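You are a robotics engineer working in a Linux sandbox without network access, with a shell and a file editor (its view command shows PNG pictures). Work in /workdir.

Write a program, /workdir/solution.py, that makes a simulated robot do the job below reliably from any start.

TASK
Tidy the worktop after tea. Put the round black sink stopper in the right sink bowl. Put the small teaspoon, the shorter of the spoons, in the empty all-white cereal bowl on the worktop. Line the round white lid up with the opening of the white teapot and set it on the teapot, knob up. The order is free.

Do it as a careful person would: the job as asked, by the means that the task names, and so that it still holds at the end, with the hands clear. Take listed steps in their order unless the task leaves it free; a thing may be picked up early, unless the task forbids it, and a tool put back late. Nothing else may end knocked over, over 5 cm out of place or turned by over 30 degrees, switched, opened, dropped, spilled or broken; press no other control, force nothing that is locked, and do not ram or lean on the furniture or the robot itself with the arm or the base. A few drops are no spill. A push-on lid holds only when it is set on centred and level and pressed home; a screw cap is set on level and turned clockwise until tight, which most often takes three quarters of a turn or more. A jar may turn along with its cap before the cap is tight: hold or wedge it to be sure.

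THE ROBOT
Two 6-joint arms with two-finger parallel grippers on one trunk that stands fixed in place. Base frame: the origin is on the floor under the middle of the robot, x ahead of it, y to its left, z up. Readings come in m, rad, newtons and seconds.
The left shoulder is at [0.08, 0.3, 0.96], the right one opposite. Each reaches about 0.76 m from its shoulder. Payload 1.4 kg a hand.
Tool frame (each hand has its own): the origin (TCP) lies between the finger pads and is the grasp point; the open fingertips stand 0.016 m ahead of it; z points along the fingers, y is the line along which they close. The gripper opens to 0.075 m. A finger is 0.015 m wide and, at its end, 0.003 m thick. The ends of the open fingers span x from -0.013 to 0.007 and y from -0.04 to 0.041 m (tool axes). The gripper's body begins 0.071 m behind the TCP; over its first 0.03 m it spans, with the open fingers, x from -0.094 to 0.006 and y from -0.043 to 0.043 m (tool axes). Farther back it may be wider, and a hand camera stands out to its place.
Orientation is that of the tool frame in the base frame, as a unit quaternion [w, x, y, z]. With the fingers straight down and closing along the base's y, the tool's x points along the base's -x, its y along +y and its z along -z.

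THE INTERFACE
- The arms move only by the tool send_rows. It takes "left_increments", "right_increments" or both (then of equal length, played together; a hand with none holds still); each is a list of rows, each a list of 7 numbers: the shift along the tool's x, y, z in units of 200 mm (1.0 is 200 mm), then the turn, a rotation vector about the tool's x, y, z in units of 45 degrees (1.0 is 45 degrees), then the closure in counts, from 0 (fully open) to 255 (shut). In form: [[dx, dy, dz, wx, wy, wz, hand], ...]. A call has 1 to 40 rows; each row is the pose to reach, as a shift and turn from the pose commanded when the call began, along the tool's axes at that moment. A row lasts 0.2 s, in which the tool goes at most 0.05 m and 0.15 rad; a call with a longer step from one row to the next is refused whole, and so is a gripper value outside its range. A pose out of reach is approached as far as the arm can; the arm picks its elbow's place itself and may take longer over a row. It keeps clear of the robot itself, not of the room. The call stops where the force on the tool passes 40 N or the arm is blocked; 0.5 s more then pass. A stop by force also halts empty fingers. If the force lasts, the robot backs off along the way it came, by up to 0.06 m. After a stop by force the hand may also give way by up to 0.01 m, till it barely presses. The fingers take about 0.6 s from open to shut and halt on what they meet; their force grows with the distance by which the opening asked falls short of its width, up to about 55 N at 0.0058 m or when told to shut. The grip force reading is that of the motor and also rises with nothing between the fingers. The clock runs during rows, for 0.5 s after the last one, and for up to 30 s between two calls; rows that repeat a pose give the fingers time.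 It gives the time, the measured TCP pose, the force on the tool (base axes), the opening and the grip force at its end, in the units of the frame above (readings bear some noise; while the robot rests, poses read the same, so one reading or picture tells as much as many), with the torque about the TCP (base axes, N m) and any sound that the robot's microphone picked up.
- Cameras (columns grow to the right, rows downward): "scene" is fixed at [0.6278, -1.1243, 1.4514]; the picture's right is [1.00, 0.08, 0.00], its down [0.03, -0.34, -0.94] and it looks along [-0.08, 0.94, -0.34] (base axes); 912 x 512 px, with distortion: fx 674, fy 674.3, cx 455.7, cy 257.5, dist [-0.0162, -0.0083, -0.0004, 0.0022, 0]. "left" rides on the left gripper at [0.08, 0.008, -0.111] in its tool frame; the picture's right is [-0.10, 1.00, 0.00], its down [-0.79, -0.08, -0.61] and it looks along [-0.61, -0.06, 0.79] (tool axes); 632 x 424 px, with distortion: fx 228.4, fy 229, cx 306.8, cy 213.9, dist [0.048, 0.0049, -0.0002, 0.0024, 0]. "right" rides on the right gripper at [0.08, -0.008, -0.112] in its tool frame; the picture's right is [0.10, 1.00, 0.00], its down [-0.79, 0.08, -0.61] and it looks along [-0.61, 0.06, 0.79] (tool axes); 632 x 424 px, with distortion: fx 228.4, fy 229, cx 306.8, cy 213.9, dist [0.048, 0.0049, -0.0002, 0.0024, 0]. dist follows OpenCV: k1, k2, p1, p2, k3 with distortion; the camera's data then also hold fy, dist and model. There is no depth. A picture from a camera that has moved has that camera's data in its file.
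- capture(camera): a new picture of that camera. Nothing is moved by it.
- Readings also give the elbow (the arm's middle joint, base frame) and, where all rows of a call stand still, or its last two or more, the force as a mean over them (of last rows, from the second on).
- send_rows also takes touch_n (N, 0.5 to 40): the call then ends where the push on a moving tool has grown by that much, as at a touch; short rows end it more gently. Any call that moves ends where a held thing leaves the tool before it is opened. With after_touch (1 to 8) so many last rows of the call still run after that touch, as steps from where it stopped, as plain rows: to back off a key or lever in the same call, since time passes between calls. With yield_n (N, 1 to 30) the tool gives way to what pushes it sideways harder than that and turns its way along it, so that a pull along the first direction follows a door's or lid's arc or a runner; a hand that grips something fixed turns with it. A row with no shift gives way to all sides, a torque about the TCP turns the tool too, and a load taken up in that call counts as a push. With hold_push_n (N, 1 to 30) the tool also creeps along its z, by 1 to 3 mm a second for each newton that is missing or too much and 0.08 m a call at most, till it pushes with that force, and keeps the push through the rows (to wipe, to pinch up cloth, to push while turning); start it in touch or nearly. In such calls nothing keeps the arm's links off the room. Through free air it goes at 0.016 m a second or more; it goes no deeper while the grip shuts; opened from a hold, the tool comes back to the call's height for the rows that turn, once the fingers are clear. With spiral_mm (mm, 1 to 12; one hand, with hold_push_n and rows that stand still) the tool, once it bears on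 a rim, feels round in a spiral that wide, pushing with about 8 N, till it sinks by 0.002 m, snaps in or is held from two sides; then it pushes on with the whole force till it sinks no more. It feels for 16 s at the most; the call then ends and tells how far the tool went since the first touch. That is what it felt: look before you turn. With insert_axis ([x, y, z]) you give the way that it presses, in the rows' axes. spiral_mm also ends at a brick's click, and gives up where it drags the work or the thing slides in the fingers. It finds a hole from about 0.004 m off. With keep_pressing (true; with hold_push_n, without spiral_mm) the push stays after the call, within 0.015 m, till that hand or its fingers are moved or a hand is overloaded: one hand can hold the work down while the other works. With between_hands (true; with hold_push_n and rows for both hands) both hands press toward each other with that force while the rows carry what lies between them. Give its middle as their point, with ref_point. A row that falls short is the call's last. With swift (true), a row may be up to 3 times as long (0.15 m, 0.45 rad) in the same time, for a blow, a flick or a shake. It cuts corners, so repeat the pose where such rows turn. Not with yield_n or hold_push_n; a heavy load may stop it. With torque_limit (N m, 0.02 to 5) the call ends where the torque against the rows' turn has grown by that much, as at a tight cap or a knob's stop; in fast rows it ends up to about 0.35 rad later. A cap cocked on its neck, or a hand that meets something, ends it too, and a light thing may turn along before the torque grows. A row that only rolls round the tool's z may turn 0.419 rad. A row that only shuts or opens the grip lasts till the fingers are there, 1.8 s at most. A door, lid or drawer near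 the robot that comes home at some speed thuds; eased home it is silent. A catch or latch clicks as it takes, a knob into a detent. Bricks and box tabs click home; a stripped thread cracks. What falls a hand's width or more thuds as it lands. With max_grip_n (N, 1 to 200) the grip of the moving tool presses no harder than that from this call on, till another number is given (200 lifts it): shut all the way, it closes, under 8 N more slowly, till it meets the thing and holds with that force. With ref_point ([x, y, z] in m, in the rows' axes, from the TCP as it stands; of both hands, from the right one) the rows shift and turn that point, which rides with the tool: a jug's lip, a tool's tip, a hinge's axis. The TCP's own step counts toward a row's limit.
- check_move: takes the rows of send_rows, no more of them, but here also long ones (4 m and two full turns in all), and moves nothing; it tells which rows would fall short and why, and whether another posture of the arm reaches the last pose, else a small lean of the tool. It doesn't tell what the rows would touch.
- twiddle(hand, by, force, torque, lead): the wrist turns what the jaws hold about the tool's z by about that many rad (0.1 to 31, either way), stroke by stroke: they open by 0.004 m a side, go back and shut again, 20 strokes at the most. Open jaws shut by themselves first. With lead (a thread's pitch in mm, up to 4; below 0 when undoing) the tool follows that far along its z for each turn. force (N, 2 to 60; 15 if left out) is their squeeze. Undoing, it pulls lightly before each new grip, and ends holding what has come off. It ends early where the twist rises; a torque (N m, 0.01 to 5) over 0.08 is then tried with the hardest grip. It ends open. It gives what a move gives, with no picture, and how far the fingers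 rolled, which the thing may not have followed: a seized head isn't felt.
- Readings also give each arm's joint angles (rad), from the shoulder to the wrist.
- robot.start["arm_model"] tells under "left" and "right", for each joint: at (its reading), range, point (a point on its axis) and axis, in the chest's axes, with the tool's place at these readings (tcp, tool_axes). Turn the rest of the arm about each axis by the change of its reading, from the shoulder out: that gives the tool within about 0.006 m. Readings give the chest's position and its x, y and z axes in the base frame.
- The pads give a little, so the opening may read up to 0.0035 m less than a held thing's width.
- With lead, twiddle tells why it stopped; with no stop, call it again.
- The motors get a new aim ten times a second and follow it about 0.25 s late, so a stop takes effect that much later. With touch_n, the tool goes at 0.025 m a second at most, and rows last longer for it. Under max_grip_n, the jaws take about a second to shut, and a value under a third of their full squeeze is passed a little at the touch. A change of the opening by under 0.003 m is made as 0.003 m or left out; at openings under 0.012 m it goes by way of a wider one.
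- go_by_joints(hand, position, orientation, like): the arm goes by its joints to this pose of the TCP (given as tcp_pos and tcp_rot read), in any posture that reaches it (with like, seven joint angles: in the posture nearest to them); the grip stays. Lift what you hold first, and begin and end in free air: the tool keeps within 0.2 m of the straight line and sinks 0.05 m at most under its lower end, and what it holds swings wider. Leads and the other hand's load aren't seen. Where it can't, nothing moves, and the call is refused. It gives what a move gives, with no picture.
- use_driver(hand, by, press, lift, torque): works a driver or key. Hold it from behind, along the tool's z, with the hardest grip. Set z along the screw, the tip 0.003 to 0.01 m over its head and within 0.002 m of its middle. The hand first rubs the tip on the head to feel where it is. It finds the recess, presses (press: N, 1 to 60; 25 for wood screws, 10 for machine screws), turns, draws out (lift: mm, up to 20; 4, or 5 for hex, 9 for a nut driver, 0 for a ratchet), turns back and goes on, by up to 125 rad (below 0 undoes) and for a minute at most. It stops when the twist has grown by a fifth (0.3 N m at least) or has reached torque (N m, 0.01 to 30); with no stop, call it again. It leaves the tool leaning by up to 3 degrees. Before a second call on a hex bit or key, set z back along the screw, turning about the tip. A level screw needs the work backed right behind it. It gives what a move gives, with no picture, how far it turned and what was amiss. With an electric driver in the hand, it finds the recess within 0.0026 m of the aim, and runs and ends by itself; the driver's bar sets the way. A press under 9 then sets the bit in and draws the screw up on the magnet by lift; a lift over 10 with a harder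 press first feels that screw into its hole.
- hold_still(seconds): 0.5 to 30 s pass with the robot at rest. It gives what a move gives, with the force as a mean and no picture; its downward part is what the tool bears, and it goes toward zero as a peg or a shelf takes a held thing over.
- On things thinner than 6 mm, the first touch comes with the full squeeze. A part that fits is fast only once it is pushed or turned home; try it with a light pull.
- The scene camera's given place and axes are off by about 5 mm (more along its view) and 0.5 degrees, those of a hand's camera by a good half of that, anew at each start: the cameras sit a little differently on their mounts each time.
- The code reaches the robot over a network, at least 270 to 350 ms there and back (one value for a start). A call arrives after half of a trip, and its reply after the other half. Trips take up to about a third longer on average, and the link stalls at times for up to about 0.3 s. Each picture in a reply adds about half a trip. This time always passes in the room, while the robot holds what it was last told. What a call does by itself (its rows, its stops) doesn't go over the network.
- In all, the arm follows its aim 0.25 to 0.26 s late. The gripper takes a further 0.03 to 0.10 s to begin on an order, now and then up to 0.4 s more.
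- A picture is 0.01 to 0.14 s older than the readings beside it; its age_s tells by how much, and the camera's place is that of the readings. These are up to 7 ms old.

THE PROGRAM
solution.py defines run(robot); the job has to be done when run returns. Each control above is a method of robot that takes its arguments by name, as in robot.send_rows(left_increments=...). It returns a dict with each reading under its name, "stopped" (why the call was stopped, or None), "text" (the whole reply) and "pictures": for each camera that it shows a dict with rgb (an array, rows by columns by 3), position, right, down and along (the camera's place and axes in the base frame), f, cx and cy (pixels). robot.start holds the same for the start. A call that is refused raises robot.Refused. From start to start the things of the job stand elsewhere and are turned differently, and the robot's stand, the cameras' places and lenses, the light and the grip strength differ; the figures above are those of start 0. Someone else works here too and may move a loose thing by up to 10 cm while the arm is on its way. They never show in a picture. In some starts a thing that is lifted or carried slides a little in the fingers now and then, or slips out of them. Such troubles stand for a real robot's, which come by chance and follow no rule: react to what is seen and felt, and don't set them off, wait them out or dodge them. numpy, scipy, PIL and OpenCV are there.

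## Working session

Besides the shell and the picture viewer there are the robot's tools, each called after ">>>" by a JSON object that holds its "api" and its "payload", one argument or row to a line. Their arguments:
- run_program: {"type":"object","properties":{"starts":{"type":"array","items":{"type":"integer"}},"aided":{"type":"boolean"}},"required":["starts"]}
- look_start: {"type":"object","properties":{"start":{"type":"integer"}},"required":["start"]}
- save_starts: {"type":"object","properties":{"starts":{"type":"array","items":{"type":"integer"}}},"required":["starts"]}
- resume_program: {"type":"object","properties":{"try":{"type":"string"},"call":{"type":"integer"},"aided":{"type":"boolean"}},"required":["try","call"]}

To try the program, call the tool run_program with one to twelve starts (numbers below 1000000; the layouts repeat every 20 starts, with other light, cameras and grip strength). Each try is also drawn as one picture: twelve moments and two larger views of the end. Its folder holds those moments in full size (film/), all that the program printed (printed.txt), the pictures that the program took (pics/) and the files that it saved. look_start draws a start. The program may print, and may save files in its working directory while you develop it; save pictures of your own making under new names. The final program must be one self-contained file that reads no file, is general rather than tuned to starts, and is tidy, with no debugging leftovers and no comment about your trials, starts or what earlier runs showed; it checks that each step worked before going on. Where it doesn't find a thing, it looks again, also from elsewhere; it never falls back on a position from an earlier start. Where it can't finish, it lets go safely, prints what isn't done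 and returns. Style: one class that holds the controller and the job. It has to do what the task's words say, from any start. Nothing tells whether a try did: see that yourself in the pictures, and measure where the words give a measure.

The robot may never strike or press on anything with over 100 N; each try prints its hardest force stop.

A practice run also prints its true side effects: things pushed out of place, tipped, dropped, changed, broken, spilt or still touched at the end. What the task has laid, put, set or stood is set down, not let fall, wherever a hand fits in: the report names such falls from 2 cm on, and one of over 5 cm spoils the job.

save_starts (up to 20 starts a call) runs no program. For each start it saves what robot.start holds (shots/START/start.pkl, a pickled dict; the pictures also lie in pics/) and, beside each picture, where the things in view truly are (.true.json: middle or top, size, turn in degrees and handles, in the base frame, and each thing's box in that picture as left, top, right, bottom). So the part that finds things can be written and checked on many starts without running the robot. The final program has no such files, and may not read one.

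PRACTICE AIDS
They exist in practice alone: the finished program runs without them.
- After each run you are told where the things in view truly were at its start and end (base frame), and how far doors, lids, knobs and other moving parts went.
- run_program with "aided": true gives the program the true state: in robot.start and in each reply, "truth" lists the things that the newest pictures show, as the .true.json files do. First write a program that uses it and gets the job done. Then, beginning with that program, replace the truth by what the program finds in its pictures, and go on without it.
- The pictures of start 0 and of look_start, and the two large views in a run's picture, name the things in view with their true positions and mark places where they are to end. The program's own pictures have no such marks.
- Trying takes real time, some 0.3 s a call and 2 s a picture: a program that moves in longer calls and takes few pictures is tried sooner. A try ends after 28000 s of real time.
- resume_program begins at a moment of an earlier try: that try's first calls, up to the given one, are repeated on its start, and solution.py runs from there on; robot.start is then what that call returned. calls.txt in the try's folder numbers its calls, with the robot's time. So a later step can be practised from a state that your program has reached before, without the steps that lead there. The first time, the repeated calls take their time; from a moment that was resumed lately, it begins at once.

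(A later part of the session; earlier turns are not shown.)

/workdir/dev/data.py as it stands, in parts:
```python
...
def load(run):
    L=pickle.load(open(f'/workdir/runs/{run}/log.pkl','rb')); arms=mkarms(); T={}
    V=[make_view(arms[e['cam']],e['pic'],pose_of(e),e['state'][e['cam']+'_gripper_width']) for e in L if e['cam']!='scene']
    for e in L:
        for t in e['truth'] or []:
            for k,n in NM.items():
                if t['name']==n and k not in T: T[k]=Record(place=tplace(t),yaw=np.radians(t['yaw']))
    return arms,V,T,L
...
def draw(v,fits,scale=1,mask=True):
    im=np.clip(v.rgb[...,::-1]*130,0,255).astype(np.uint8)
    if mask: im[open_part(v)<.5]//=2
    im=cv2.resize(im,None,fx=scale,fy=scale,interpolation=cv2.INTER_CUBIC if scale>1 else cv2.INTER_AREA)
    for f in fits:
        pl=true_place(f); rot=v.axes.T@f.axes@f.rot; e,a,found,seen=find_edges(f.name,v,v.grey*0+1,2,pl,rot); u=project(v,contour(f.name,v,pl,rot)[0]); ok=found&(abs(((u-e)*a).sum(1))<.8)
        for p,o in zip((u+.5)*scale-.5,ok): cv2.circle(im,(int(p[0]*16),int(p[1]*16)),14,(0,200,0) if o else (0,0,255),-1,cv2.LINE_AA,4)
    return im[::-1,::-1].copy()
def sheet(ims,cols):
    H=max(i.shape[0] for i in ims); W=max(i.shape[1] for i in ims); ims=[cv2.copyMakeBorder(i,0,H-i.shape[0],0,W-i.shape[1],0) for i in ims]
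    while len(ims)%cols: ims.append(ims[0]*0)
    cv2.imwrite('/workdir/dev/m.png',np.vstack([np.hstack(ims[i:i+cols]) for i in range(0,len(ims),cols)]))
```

```bash
cd /workdir; ls; ls dev runs; wc -l dev/*.py; cat dev/p1_geometry.py
```

```text
dev
pics
runs
shots
solution.py
start0
dev:
__pycache__
base.py
cal.pkl
cal.py
cal2.py
core.py
ctl.py
data.py
fing.py
fing2.py
jm.py
k2.py
kin.py
list.py
m.png
mont.py
p1_geometry.py
p2_vision.py
plot.py
prof.pkl
prof.py
prof2.pkl
prof2.py
reach.py
sheet.py
sheet0.png
sheet1.png
sheet2.png
sheet3.png
sheet4.png
showlog.py
side.py
sink.py
survey_search.py
t1.py
t2.py
t3.py
t4.py
t5.py
t6.py
t7.py
zoom.py

runs:
002_start0
003_start0
003_start7
004_start0
005_start0
006_start0
007_start0
008_start0
009_start1
010_start0
010_start12
010_start16
010_start17
010_start19
010_start3
010_start6
010_start9
   47 dev/base.py
   80 dev/cal.py
   31 dev/cal2.py
  102 dev/core.py
   66 dev/ctl.py
   34 dev/data.py
   15 dev/fing.py
   49 dev/fing2.py
   22 dev/jm.py
   66 dev/k2.py
   32 dev/kin.py
   12 dev/list.py
   13 dev/mont.py
  134 dev/p1_geometry.py
  235 dev/p2_vision.py
   12 dev/plot.py
   81 dev/prof.py
   56 dev/prof2.py
   24 dev/reach.py
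   16 dev/sheet.py
   15 dev/showlog.py
   15 dev/side.py
   24 dev/sink.py
   19 dev/survey_search.py
   11 dev/t1.py
   12 dev/t2.py
   35 dev/t3.py
   13 dev/t4.py
   21 dev/t5.py
   12 dev/t6.py
   20 dev/t7.py
   17 dev/zoom.py
 1341 total
"""Tidy the worktop after tea: stopper into the right sink bowl, teaspoon into the cereal bowl, lid onto the teapot.

Things are found in the hand cameras by their known shapes. The same sightings calibrate the arms' joint
offsets. Every grasp is chosen by searching for poses that are in reach and clear of the room.
Units are metres and radians; places are in the base frame unless they are said to be in the tool frame.
"""
from types import SimpleNamespace as Record

import cv2
import numpy as np
from scipy.optimize import least_squares
from scipy.spatial.transform import Rotation

UP = np.array([0.0, 0.0, 1.0])

# The arm: turret, upper arm, forearm, wrist and tool, each in its own frame; and the joint ranges that are used.
LINKS = np.array([[.02, 0, 0], [0, 0, .264], [-.06, 0, .245], [0, 0, .074], [.044, 0, .1664]])
LOWEST = np.array([-1.5, -0.9, 0.55, -1.48, 0.15, -2.0])
HIGHEST = np.array([1.5, 1.9, 2.8, 1.48, 2.99, 2.0])
# Rows of balls that wrap the arm: link, first centre and radius, last centre and radius, number of balls.
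ARM_HULL = [(1, [0, 0, 0, .05], [0, 0, -.2, .04], 5), (2, [0, 0, 0, .034], [0, 0, -.24, .034], 9),
            (3, [0, 0, -.04, .034], [-.06, 0, 0, .036], 3), (4, [-.044, 0, -.11, .032], [-.044, 0, -.17, .032], 3),
            (4, [-.01, -.028, -.087, .019], [-.01, .028, -.087, .019], 3),
            (4, [-.078, -.028, -.087, .019], [-.078, .028, -.087, .019], 3),
            (4, [.01, 0, -.119, .01], [.06, 0, -.119, .01], 4), (4, [.086, -.008, -.119, .016], [.086, .008, -.119, .016], 2)]
FINGER_HULL = [(4, [.001, .002, .01, .005], [-.006, .016, -.06, .015], 6), (4, [-.012, .002, 0, .006], [-.082, .012, -.06, .014], 6)]
# A finger's outline as its camera sees it, and the corners that hide the view, in the tool frame with y from the pad.
FINGER_OUTLINE = np.array([[-.044, .0015, -.03], [-.019, .0002, 0], [-.006, .0003, .016], [.0052, .0003, .016],
                           [.0052, .003, .016], [.006, .0045, .005], [.006, .0061, -.006], [.006, .0105, -.02], [.006, .0192, -.04]])
FINGER_ROOT = np.array([[.006, 0, -.07], [.006, .026, -.052], [.006, .02, -.07], [-.095, 0, -.055], [-.095, .02, -.06]])
PALM = np.array([[x, y, z] for x in (-.095, .009) for y in (-.046, .046) for z in (-.066, -.11)])
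# Joint angles of the right arm for the first look round and for waiting; the left arm mirrors them.
SURVEY = np.array([[.3, -.3, 1.45, 1.35, 1.57, 0], [-.15, .4, 1.15, 1.35, .66, 1.7],
                   [.45, .25, 1.1, 1.25, 1.57, 0], [.85, .35, 1.25, 1.3, 2.45, -1.65]])
PARKED = np.array([-.35, -.35, 1.75, 1.35, 1.57, 0])

# The kitchen: heights, and places measured from the middle of the right sink bowl.
TOP, SINK_FLOOR = 0.91, 0.686
FRONT_EDGE = -0.295
FIXTURES = np.array([[[-.2, -1.5, 0], [.5, -.745, 1.02]], [[.1, -1.5, 0], [.6, -.5, 1.04]],
                     [[.18, -1.5, 0], [.6, 1, .95]], [[.22, -1.5, 0], [.6, 1, 1.3]], [[.03, .09, 1.1], [.3, .25, 1.35]]])

# Turned things as (radius, height) profiles.
PROFILES = {
    "stopper": np.array([[.034, 0], [.0435, .0135], [.0437, .0162], [.043, .017]]),
    "lid": np.array([[.036, 0], [.0425, .0085], [.0427, .0105], [.0422, .0112], [.0343, .0154], [.0255, .0195], [.0117, .0228]]),
    "bowl": np.array([[.026, 0], [.04, .0112], [.0542, .021], [.0662, .0378], [.0716, .0534], [.0747, .0659], [.0745, .068]]),
    "teapot": np.array([[.0426, .0005], [.0504, .0088], [.0599, .0255], [.0673, .041], [.0708, .0606], [.0682, .0775],
                        [.0635, .0943], [.0579, .1055], [.0478, .1112], [.0435, .1164], [.0413, .1188]])}


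def unit(vectors):
    return vectors / (np.linalg.norm(vectors, axis=-1, keepdims=True) + 1e-12)


def level(angle):
    return np.stack([np.cos(angle), np.sin(angle), np.zeros_like(angle)], -1)


def grid(*axes):
    """Every combination of the given values, one to a row."""
    return np.stack(np.meshgrid(*axes, indexing="ij"), -1).reshape(-1, len(axes))


def about(axis, angle):
    """Rotation matrices about the x, y or z axis (0, 1, 2)."""
    i, j = (axis + 1) % 3, (axis + 2) % 3
    out = np.zeros(np.shape(angle) + (3, 3))
    out[..., axis, axis] = 1
    out[..., i, i] = out[..., j, j] = np.cos(angle)
    out[..., j, i], out[..., i, j] = np.sin(angle), -np.sin(angle)
    return out


def attitude(heading, tilt, lean=0.0):
    """The tool pointing down, tilted up toward the heading and leant sideways."""
    return about(2, heading) @ about(0, lean) @ about(1, np.pi - tilt)


def mirrored(arm, joints):
    return joints if arm.name == "right" else joints * [-1, 1, 1, 1, -1, -1] + [0, 0, 0, 0, np.pi, 0]


def link_frames(arm, joints):
    """Far end and orientation of each link."""
    q = np.moveaxis(joints, -1, 0)
    turret = about(2, q[0])
    rots = [turret] + [turret @ about(1, pitch) for pitch in np.cumsum(q[1:4], 0)]
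    rots.append(rots[-1] @ about(0, q[4] - np.pi / 2) @ about(2, q[5]))
    return arm.base + np.cumsum([rot @ link for rot, link in zip(rots, LINKS)], 0), rots


def tool_pose(arm, joints):
    ends, rots = link_frames(arm, joints)
    return ends[-1], rots[-1]


def solve_joints(arm, pos, rot):
    """Joint angles for tool poses, elbow up. Out of reach, the elbow comes out straight and so under its range."""
    hub = pos - rot @ LINKS[4] - arm.base
    swivel = np.arctan2(hub[..., 1], hub[..., 0])
    local = about(2, -swivel) @ rot
    pitch = np.arctan2(local[..., 0, 2], local[..., 2, 2]) % (2 * np.pi)
    _, upper, fore, wrist, _ = LINKS[:, 2] + 1j * LINKS[:, 0]
    span = hub[..., 2] + 1j * (np.hypot(hub[..., 0], hub[..., 1]) - LINKS[0, 0]) - wrist * np.exp(1j * pitch)
    cosine = (abs(span) ** 2 - abs(upper) ** 2 - abs(fore) ** 2) / (2 * abs(upper * fore))
    elbow = np.arccos(np.clip(cosine, -1, 1)) - np.angle(fore)
    shoulder = np.angle(span / (upper + fore * np.exp(1j * elbow)))
    return np.stack([swivel, shoulder, elbow, pitch - shoulder - elbow, np.arccos(np.clip(local[..., 1, 2], -1, 1)),
                     np.arctan2(local[..., 1, 0], local[..., 1, 1])], -1)


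def slack(arm, joints):
    """How far the joints are inside their ranges; below zero a pose is out of reach."""
    return np.minimum(joints - arm.offsets - LOWEST, HIGHEST - joints + arm.offsets).min(-1)


def project(view, points):
    seen = (points - view.pos) @ view.axes.T
    depth = np.maximum(seen[..., 2], 1e-3)
    x, y = np.clip(seen[..., 0] / depth, -3, 3), np.clip(seen[..., 1] / depth, -3, 3)
    k1, k2, p1, p2, k3 = view.dist
    r = x * x + y * y
    stretch = 1 + r * (k1 + r * (k2 + r * k3))
    return np.stack([view.fx * (x * stretch + 2 * p1 * x * y + p2 * (r + 2 * x * x)) + view.cx,
                     view.fy * (y * stretch + p1 * (r + 2 * y * y) + 2 * p2 * x * y) + view.cy], -1)


def sample(image, pixels):
    """The image's values at any array of pixel places; zero outside it."""
    flat = pixels.reshape(-1, 2).astype(np.float32)
    padded = np.concatenate([flat, np.zeros((-len(flat) % 1024, 2), np.float32)]).reshape(-1, 1024, 2)
    values = cv2.remap(image, padded, None, cv2.INTER_LINEAR, borderMode=cv2.BORDER_CONSTANT)
    return values.reshape(-1, *image.shape[2:])[:len(flat)].reshape(*pixels.shape[:-1], *image.shape[2:])
```

```bash
cd /workdir; cat dev/p2_vision.py; cat dev/data.py; cat dev/t7.py; cat solution.py
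```

```text
from p1_geometry import *

# The worktop's cut-out round the right sink bowl, from its middle.
CUT_OUT = np.pad([[-.186, .2], [-.186, .12], [-.186, .04], [-.1854, -.03], [-.1835, -.072], [-.177, -.112], [-.164, -.1395],
                  [-.144, -.1625], [-.12, -.1755], [-.075, -.183], [.005, -.185], [.075, -.179], [.1145, -.172], [.144, -.158],
                  [.168, -.133], [.182, -.102], [.189, -.062], [.19, .023]], ((0, 0), (0, 1)))
MOUTH_RADIUS, MOUTH_HEIGHT = 0.038, 0.1167
DARK = ("stopper", "sink", "worktop", "fingers")
UPRIGHT = np.eye(3)


def place_camera(view):
    """Work out where the camera truly stood from the motors' angles and the arm's calibration."""
    arm = view.arm
    view.tcp, view.tool = tool_pose(arm, view.motors + arm.offsets)
    view.pos = view.tcp + view.tool @ (view.seat + arm.mount[:3])
    view.axes = view.facing @ cv2.Rodrigues(arm.mount[3:])[0] @ view.tool.T


def both_fingers(points, opening):
    one = points + [0, opening / 2, 0]
    return [one, one * [1, -1, 1]]


def make_view(arm, picture, pose, opening):
    """A hand camera's picture with its place on the tool, as a grey image and as one that sets white off from beige."""
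    pos, rot = pose
    rgb = cv2.GaussianBlur(picture["rgb"].astype(np.float32), (0, 0), 0.7)
    balanced = rgb / np.median(rgb[:len(rgb) // 2], axis=(0, 1))
    view = Record(arm=arm, motors=solve_joints(arm, pos, rot), opening=opening, rgb=balanced,
                  white=2 * balanced[..., 2] + 0.5 * balanced[..., 1] - 1.5 * balanced[..., 0], grey=balanced.mean(-1),
                  seat=(picture["position"] - pos) @ rot, dist=picture["dist"],
                  facing=np.array([picture["right"], picture["down"], picture["along"]]) @ rot,
                  fx=picture["f"], fy=picture["fy"], cx=picture["cx"], cy=picture["cy"])
    place_camera(view)
    return view


def open_part(view, bodies=()):
    """A mask of what the gripper and the given bodies leave in sight."""
    mask = np.pad(np.ones(np.subtract(view.grey.shape, 6), np.float32), 3)
    gripper = both_fingers(np.vstack([FINGER_OUTLINE, FINGER_ROOT]), view.opening) + [PALM]
    for points in [view.tcp + part @ view.tool.T for part in gripper] + list(bodies):
        hull = cv2.convexHull(np.rint(project(view, points)).astype(np.int32))
        cv2.fillConvexPoly(mask, hull, 0)
        cv2.polylines(mask, [hull], True, 0, 6)
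    return mask


def along(corners, per_side):
    """Points along a polygonal line, and its direction at each."""
    steps = (np.arange((len(corners) - 1) * per_side) + 0.5) / per_side
    side = steps.astype(int)
    way = corners[side + 1] - corners[side]
    return corners[side] + (steps - side)[:, None] * way, unit(way)


def circle(radius, height, count=24):
    return radius * level((np.arange(count) + 0.5) * 2 * np.pi / count) + height * UP


def solid(name, place):
    return np.vstack([circle(radius, height) for radius, height in PROFILES[name]]) + place


def silhouette(profile, eye, count):
    """Outline points and outward normals of a convex turned shape, seen from one or many places in its own frame."""
    radius, height = profile.T
    sight = unit(UP * height.mean() - eye)
    across = unit(np.cross(sight, UP + [1e-6, 0, 0]))
    steep = np.abs(sight[..., 2:])
    flat = np.minimum(1, steep + np.ptp(height) / (2 * radius.max()) * np.sqrt(1 - steep ** 2) + 0.03)
    angle = (np.arange(count)[:, None] + 0.5) * 2 * np.pi / count
    normal = out = unit(across * flat * np.cos(angle) + np.cross(across, sight) * np.sin(angle))
    for _ in range(3):
        spoke = normal * [1, 1, 0]
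        best = (np.linalg.norm(spoke, axis=-1, keepdims=True) * radius + normal[..., 2:] * height).argmax(-1)[..., None]
        points = unit(spoke) * radius[best] + UP * height[best]
        normal = out - sight * (((points - eye) * out).sum(-1) / ((points - eye) * sight).sum(-1))[..., None]
    return points, unit(normal)


def contour(name, view, place, rot=UPRIGHT, count=72):
    """Points on the edges that a thing shows to the camera, with the way to each edge's darker side."""
    place = place[..., None, :]
    eye = (view.pos - place) @ rot
    if name == "fingers":
        (points, ways), (others, other_ways) = (along(side, 4) for side in both_fingers(FINGER_OUTLINE, view.opening))
        points = np.vstack([points, others])
        darker = unit(np.cross(points - eye, np.vstack([ways, -other_ways])))
    elif name in ("sink", "worktop"):
        lines = [along(CUT_OUT, count // 16), along(np.array([[FRONT_EDGE, -.72, 0], [FRONT_EDGE, .2, 0]]), count)]
        points, ways = lines[0] if name == "sink" else np.concatenate(lines, 1)
        darker = np.cross(UP, ways)
    else:
        points, darker = silhouette(PROFILES[name], eye, count)
        darker = -darker if name in DARK else darker
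        if name == "teapot" and view.pos[2] > TOP + MOUTH_HEIGHT + 0.06:
            half = np.zeros_like(points[..., ::2, :])
            points = np.concatenate([points, half + circle(MOUTH_RADIUS, MOUTH_HEIGHT, count // 2)], -2)
            darker = np.concatenate([darker, half - circle(1, 0, count // 2)], -2)
    back = np.swapaxes(rot, -1, -2)
    return place + points @ back, darker @ back


def brightness(name, view):
    return view.grey if name in DARK else view.white


def contrast(name, view, mask, width, place, rot=UPRIGHT):
    """How well the contour parts bright from dark, -1 to 1 at each point that is in sight; and which those are."""
    points, darker = contour(name, view, place, rot, 32)
    pixels = project(view, np.stack([points - width * darker, points + width * darker]))
    bright, dark = sample(brightness(name, view), pixels)
    seen = sample(mask, pixels).min(0) > 0.99
    return seen * np.tanh((bright - dark) / (0.06 * (abs(bright) + abs(dark)) + 0.02)), seen


def find_edges(name, view, mask, reach, place, rot):
    """The nearest clear edge across each contour point: its pixel, the way across it, whether found, whether in sight."""
    points, darker = contour(name, view, place, rot)
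    pixels = project(view, points)
    tangent = unit(project(view, points + 1e-3 * unit(np.cross(darker, points - view.pos))) - pixels)
    across = tangent[:, ::-1] * [1, -1]
    across *= np.sign(((project(view, points + 1e-3 * darker) - pixels) * across).sum(-1))[:, None]
    steps = np.arange(-reach - 1, reach + 1.01, 0.25)
    line = pixels[:, None] + steps[:, None] * across[:, None]
    values = np.mean([sample(brightness(name, view), line + shift * tangent[:, None]) for shift in (-1, 0, 1)], 0)
    drop = (values[:, :-8] - values[:, 8:]) / (abs(values[:, :-8]) + abs(values[:, 8:]) + 0.2).mean(1, keepdims=True)
    best = (drop / (1 + (steps[4:-4] / (1.5 * reach)) ** 2)).argmax(1)
    rows = np.arange(len(best))
    near = np.clip(best[:, None] + np.arange(-3, 4), 0, drop.shape[1] - 1)
    best = near[rows, drop[rows[:, None], near].argmax(1)]
    seen = (sample(mask, line) > 0.99).all(1)
    found = seen & (drop[rows, best] > 0.01) & (best > 0) & (best < drop.shape[1] - 1)
    return line[rows, best + 4], across, found, seen


def refine(name, view, mask, place, rot=UPRIGHT, reach=6, shift=0.03, turn=0.01):
    """Fit a thing's contour to the picture's edges, letting it shift and turn by about so much."""
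    prior = np.diag(np.repeat([shift, turn], 3) ** -2.0)
    change = np.zeros(6)
    for reach in np.geomspace(reach, 2, 4):
        turned = Rotation.from_rotvec(change[3:]).as_matrix() @ rot
        edges, across, found, seen = find_edges(name, view, mask, reach, place + change[:3], turned)
        weights = found / 0.5 ** 2
        for _ in range(4):
            trials = change + 2e-4 * np.eye(7, 6, -1)
            points = contour(name, view, place + trials[:, :3], Rotation.from_rotvec(trials[:, 3:]).as_matrix() @ rot)[0]
            misses = ((project(view, points) - edges) * across).sum(-1)
            slope = (misses[1:] - misses[0]) / 2e-4
            sureness = (slope * weights) @ slope.T
            step = -np.linalg.solve(sureness + prior, (slope * weights) @ misses[0] + prior @ change)
            change, miss = change + step, misses[0] + step @ slope
            weights = found / 0.5 ** 2 / (1 + (miss / (0.25 * reach)) ** 2)
    place, rot = place + change[:3], Rotation.from_rotvec(change[3:]).as_matrix() @ rot
    parted, tested = contrast(name, view, mask, 0.001 if name == "fingers" else 0.004, place, rot)
    quality = (found & (abs(miss) < 0.8)).sum() / max(seen.sum(), 1) * parted.sum() / max(tested.sum(), 1)
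    return Record(name=name, view=view, eye=view.pos, axes=view.axes, place=place, rot=rot, sureness=sureness,
                  seen=seen.mean(), quality=quality, worth=quality * np.sqrt(seen.mean()))


def detect(name, view, mask, places, width, rot=UPRIGHT, turn=0.01):
    """The best fit of a thing among candidate places that lie about a width apart, or None if none is good."""
    if name in PROFILES:
        pixels = project(view, places + rot @ UP * PROFILES[name][:, 1].mean())
        places = places[((pixels > 0) & (pixels < mask.shape[::-1])).all(1)]
    if not len(places):
        return None
    scores = np.concatenate([contrast(name, view, mask, width, part, rot)[0].mean(-1)
                             for part in np.array_split(places, len(places) // 3000 + 1)])
    fits = []
    while len(fits) < 3 and scores.max() > 0.1:
        place = places[scores.argmax()]
        reach = np.clip(1.2 * width * view.fx / np.linalg.norm(place - view.pos), 3, 10)
        fits.append(refine(name, view, mask, place, rot, reach, turn=turn))
        scores[np.linalg.norm(places - place, axis=1) < 3 * width] = -1
    good = [fit for fit in fits if fit.seen > (0.2 if name == "worktop" else 0.4) and fit.quality > 0.38
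            and np.linalg.norm(places - fit.place, axis=1).min() < 0.012 + 2 * width]
    return max(good, key=lambda fit: fit.worth, default=None)


def true_place(fit):
    """Where a fit lies under the present calibration."""
    return fit.view.pos + (fit.place - fit.eye) @ fit.axes.T @ fit.view.axes


def calibrate(arms, sightings):
    """Find the joint offsets and camera mounts with which all sightings of a thing meet, upright on the worktop."""
    keys = list(dict.fromkeys(fit.key for fit in sightings))
    views = list({id(fit.view): fit.view for fit in sightings}.values())
    which = [keys.index(fit.key) for fit in sightings]
    eye, axes, place, rot, sureness = (np.array([vars(fit)[field] for fit in sightings])
                                       for field in ("eye", "axes", "place", "rot", "sureness"))
    spread = 2 * np.linalg.inv(sureness + 4 * np.eye(6)) + np.diag([0, 0, 0, 1, 1, 1]) * 0.006 ** 2
    ray = place - eye
    spread[:, :3, :3] += (0.012 ** 2 * ray[:, :, None] * ray[:, None]
                          + (0.0007 + 0.002 * np.linalg.norm(ray, axis=1))[:, None, None] ** 2 * np.eye(3))
    weights = np.linalg.inv(np.linalg.cholesky(spread))
    doubt = np.r_[np.radians([1.5, 1.5, 2, 2.5, 2.5, 3]), [0.0015] * 3, np.radians([0.4] * 3)]
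    usual = np.array([np.r_[np.zeros(6), arm.finger_shift, np.zeros(3)] for arm in arms])

    def landmarks(values):
        return np.c_[values[24:].reshape(-1, 2) / 100, np.full(len(keys), TOP)]

    def misses(values, softness):
        for arm, own in zip(arms, usual + values[:24].reshape(2, 12) * doubt):
            arm.offsets, arm.mount = own[:6], own[6:]
        for view in views:
            place_camera(view)
        back = axes.transpose(0, 2, 1) @ [fit.view.axes for fit in sightings]
        rays = landmarks(values)[which] - [fit.view.pos for fit in sightings]
        skew = back @ rot.transpose(0, 2, 1)
        errors = np.c_[(back @ rays[..., None])[..., 0] - ray, (skew - skew.transpose(0, 2, 1))[:, [2, 0, 1], [1, 2, 0]] / 2]
        errors = (weights @ errors[..., None])[..., 0]
        size = (errors ** 2).sum(1, keepdims=True) / softness ** 2 + 1e-9
        return np.r_[values[:24], (errors * np.sqrt(np.log1p(size) / size)).ravel()]

    spots = np.array([np.median([true_place(fit) for fit in sightings if fit.key == key], 0) for key in keys])
    values = np.r_[(([np.r_[arm.offsets, arm.mount] for arm in arms] - usual) / doubt).ravel(), 100 * spots[:, :2].ravel()]
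    for softness in (8, 2.5):
        values = least_squares(misses, values, method="lm", xtol=1e-4, ftol=1e-4, args=(softness,)).x
    misses(values, softness)
    return dict(zip(keys, landmarks(values)))


def find_mount(arm, views):
    """How far the camera sits from its given place, going by where it sees its own fingers."""
    shifts = grid(*[np.arange(-0.009, 0.0091, 0.001)] * 3)
    whole = np.ones_like(views[0].grey)
    scores = sum(contrast("fingers", view, whole, 0.001, view.tcp + shifts @ view.tool.T, view.tool)[0].sum(-1) for view in views)
    fits = [refine("fingers", view, whole, view.tcp + view.tool @ shifts[scores.argmax()], view.tool, 2.5, 0.003, 1e-5) for view in views]
    weights = [fit.rot.T @ fit.sureness[:3, :3] @ fit.rot * fit.quality ** 4 + np.eye(3) for fit in fits]
    arm.finger_shift = np.linalg.solve(sum(weights), sum(w @ ((fit.view.tcp - fit.place) @ fit.rot) for w, fit in zip(weights, fits)))
    arm.mount = np.r_[arm.finger_shift, np.zeros(3)]
import sys,pickle,glob,time; sys.path.insert(0,'/workdir/dev')
from p2_vision import *
np.set_printoptions(suppress=True,precision=3,linewidth=200)
NM={'stopper':'sink stopper','lid':'teapot lid','bowl':'cereal bowl','teapot':'teapot','spoon':'teaspoon','sink':'right sink bowl'}
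def mkarms(): return {n:Record(name=n,base=np.array([.06,y,.96]),offsets=np.zeros(6),mount=np.zeros(6)) for n,y in(('right',-.3),('left',.3))}
def pose_of(e):
    s=e['state']; h=e['cam']; w,x,y,z=s[h+'_tcp_rot']; return np.array(s[h+'_tcp_pos']),Rotation.from_quat([x,y,z,w]).as_matrix()
def tplace(t):
    if t['name']=='right sink bowl': return np.r_[t['top'][:2],TOP]
    p=np.r_[t['centre'][:2],t['centre'][2]-t['size'][2]/2]
    if abs(p[2]-TOP)<.0015: p[2]=TOP
    if t['name']=='teapot': p=p+.0044*level(np.radians(t['yaw']))
    return p
def load(run):
    L=pickle.load(open(f'/workdir/runs/{run}/log.pkl','rb')); arms=mkarms(); T={}
    V=[make_view(arms[e['cam']],e['pic'],pose_of(e),e['state'][e['cam']+'_gripper_width']) for e in L if e['cam']!='scene']
    for e in L:
        for t in e['truth'] or []:
            for k,n in NM.items():
                if t['name']==n and k not in T: T[k]=Record(place=tplace(t),yaw=np.radians(t['yaw']))
    return arms,V,T,L
RUNS=['009_start1']+[f'010_start{s}' for s in(0,3,6,9,12,16,17,19)]
def draw(v,fits,scale=1,mask=True):
    im=np.clip(v.rgb[...,::-1]*130,0,255).astype(np.uint8)
    if mask: im[open_part(v)<.5]//=2
    im=cv2.resize(im,None,fx=scale,fy=scale,interpolation=cv2.INTER_CUBIC if scale>1 else cv2.INTER_AREA)
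    for f in fits:
        pl=true_place(f); rot=v.axes.T@f.axes@f.rot; e,a,found,seen=find_edges(f.name,v,v.grey*0+1,2,pl,rot); u=project(v,contour(f.name,v,pl,rot)[0]); ok=found&(abs(((u-e)*a).sum(1))<.8)
        for p,o in zip((u+.5)*scale-.5,ok): cv2.circle(im,(int(p[0]*16),int(p[1]*16)),14,(0,200,0) if o else (0,0,255),-1,cv2.LINE_AA,4)
    return im[::-1,::-1].copy()
def sheet(ims,cols):
    H=max(i.shape[0] for i in ims); W=max(i.shape[1] for i in ims); ims=[cv2.copyMakeBorder(i,0,H-i.shape[0],0,W-i.shape[1],0) for i in ims]
    while len(ims)%cols: ims.append(ims[0]*0)
    cv2.imwrite('/workdir/dev/m.png',np.vstack([np.hstack(ims[i:i+cols]) for i in range(0,len(ims),cols)]))
from data import *
TH=('teapot','bowl','lid','stopper')
def first(arms,V):
    for a in arms.values(): find_mount(a,[v for v in V if v.arm is a])
    F=[]
    for v in V:
        place_camera(v); bodies=[]
        H=TOP+np.array([-.025,0,.025])
        for n in TH+('sink',):
            P=grid(np.arange(.55,.8,.01),np.arange(.1,.42,.01),H) if n=='sink' else grid(np.arange(.3,.84,.01),np.arange(-.46,.45,.01),H)
            f=detect(n,v,open_part(v,bodies),P,.008,turn=.05)
            if f and (n!='teapot' or f.quality>.5):
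                f.key=n; F.append(f)
                if n!='sink': bodies.append(solid(n,f.place))
    return F
if __name__=='__main__':
  for run in sys.argv[1:] or RUNS:
    arms,V,T,L=load(run); t0=time.time(); F=first(arms,V); print(run,round(time.time()-t0))
    for n in TH+('sink',):
        print('   ',n[:3],' '.join(f'{[id(v) for v in V].index(id(f.view))}:{"" if np.linalg.norm(f.place-T[n].place)<.08 else "X"}{np.linalg.norm(f.place-T[n].place)*1e3:.0f}/{f.quality*100:.0f}' for f in F if f.name==n))
import sys,pickle; sys.path.insert(0,'/workdir/dev')
from p1_geometry import *
def run(robot):
    st=[robot.start]; log=[]
    def read(a):
        s=st[0]; w,x,y,z=s[a.name+'_tcp_rot']; return np.array(s[a.name+'_tcp_pos']),Rotation.from_quat([x,y,z,w]).as_matrix()
    arms=[Record(name=n,base=np.array([.06,y,.96])) for n,y in(('right',-.3),('left',.3))]
    for a in arms: a.cmd=read(a)
    def go(a,q1):
        q0=solve_joints(a,*a.cmd); n=int(max(np.abs(q1-q0).max()/.085,np.linalg.norm(tool_pose(a,q1)[0]-a.cmd[0])/.03))+1
        P,R=tool_pose(a,q0+(q1-q0)*(np.arange(1,n+1)/n)[:,None]); p0,r0=a.cmd
        rows=[[*map(float,r0.T@(p-p0)/.2),*map(float,Rotation.from_matrix(r0.T@r).as_rotvec()/(np.pi/4)),0] for p,r in zip(P,R)]
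        st[0]=robot.send_rows(**{a.name+'_increments':rows}); a.cmd=(P[-1],R[-1])
        if st[0]['stopped'] or any('reach' in k for k in st[0]): print('stopped',st[0]['text'])
    def cap(c):
        r=robot.capture(camera=c); log.append(dict(cam=c,pic=r['pictures'][c],state={k:v for k,v in st[0].items() if k not in('pictures','text','truth','arm_model')},truth=r.get('truth')))
    for a in arms:
        p,r=a.cmd
        if p[2]<1: go(a,solve_joints(a,np.array([p[0]-.02,p[1],1.0]),attitude(0,.1)))
    for a in arms:
        for q in SURVEY: go(a,mirrored(a,q)); cap(a.name)
        go(a,mirrored(a,PARKED))
    pickle.dump(log,open('log.pkl','wb'))
```

View /workdir/start0/pics/000_scene.png

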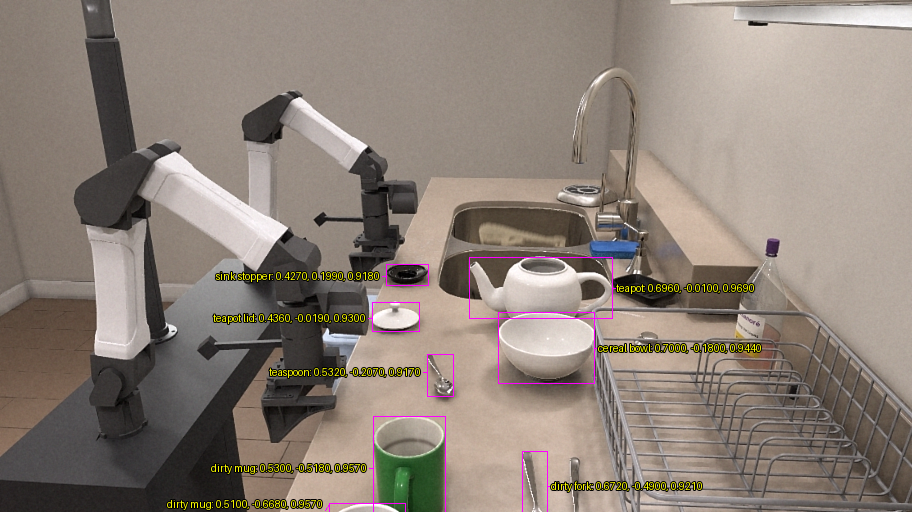

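```bash
cd /workdir/dev; export OMP_NUM_THREADS=1; cat showlog.py; cat > t8.py <<'E'
from data import *
arms,V,T,L=load(sys.argv[1])
sheet([draw(v,[],.75,False) for v in V],3)
print({k:(t.place,t.yaw) for k,t in T.items()})
print(L[0]['truth'])
E
python t8.py 010_start3
```

```text
import sys, pickle, cv2, numpy as np
# showlog.py run cols scale idx...   (idx may be i:x0,y0,x1,y1 crop in the upright picture)
L=pickle.load(open(f'runs/{sys.argv[1]}/log.pkl','rb')); cols=int(sys.argv[2]); sc=float(sys.argv[3])
ims=[]
for a in (sys.argv[4:] or map(str,range(len(L)))):
    i=int(a.split(':')[0]); im=L[i]['pic']['rgb'][:,:,::-1]
    if L[i]['cam']!='scene': im=im[::-1,::-1]
    if ':' in a:
        x0,y0,x1,y1=map(int,a.split(':')[1].split(',')); im=im[y0:y1,x0:x1]
    im=cv2.resize(im.copy(),None,fx=sc,fy=sc,interpolation=cv2.INTER_AREA if sc<1 else cv2.INTER_CUBIC)
    cv2.putText(im,f"{i} {L[i].get('tag','')}",(5,15),0,.5,(0,255,255),1); ims.append(im)
H=max(i.shape[0] for i in ims); W=max(i.shape[1] for i in ims)
ims=[cv2.copyMakeBorder(i,0,H-i.shape[0],0,W-i.shape[1],0) for i in ims]
while len(ims)%cols: ims.append(np.zeros_like(ims[0]))
cv2.imwrite('dev/m.png',np.vstack([np.hstack(ims[i:i+cols]) for i in range(0,len(ims),cols)]))
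{'stopper': (array([0.367, 0.234, 0.91 ]), np.float64(3.0543261909900767)), 'spoon': (array([ 0.428, -0.215,  0.91 ]), np.float64(-1.9722220547535925)), 'bowl': (array([ 0.586, -0.308,  0.91 ]), np.float64(-2.4958208303518914)), 'lid': (array([0.408, 0.067, 0.91 ]), np.float64(-2.321287905152458)), 'teapot': (array([ 0.713, -0.071,  0.91 ]), np.float64(-0.03490658503988659)), 'sink': (array([0.625, 0.227, 0.91 ]), np.float64(-1.5707963267948966))}
[{'name': 'sink stopper', 'centre': [0.367, 0.234, 0.918], 'size': [0.089, 0.089, 0.017], 'yaw': 175.0, 'tilt': 0, 'foot_top_z': [0.91, 0.927]}, {'name': 'teaspoon', 'centre': [0.428, -0.215, 0.917], 'size': [0.14, 0.029, 0.014], 'yaw': -113.0, 'tilt': 0, 'foot_top_z': [0.91, 0.924], 'handles': [[0.435, -0.197, 0.917]]}, {'name': 'cereal bowl', 'centre': [0.586, -0.308, 0.944], 'size': [0.15, 0.148, 0.068], 'yaw': -143.0, 'tilt': 0, 'foot_top_z': [0.91, 0.978]}, {'name': 'teapot lid', 'centre': [0.408, 0.067, 0.93], 'size': [0.086, 0.086, 0.04], 'yaw': -133.0, 'tilt': 0, 'foot_top_z': [0.91, 0.95], 'handles': [[0.408, 0.067, 0.946]]}, {'name': 'teapot', 'centre': [0.709, -0.071, 0.969], 'size': [0.253, 0.14, 0.119], 'yaw': -2.0, 'tilt': 0, 'foot_top_z': [0.91, 1.029], 'handles': [[0.83, -0.074, 0.978]]}, {'name': 'dishwasher power button', 'centre': [0.349, -0.213, 0.771], 'handles': [[0.347, -0.213, 0.771]], 'moves': 'slides', 'axis': [1.0, 0.0, 0.0], 'now': -0.0, 'shut_open': [0.0, 0.002]}, {'name': 'dirty mug', 'centre': [0.48, -0.568, 0.957], 'size': [0.116, 0.078, 0.095], 'yaw': -90.0, 'tilt': 0, 'foot_top_z': [0.91, 1.005], 'handles': [[0.48, -0.622, 0.965]]}]
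```

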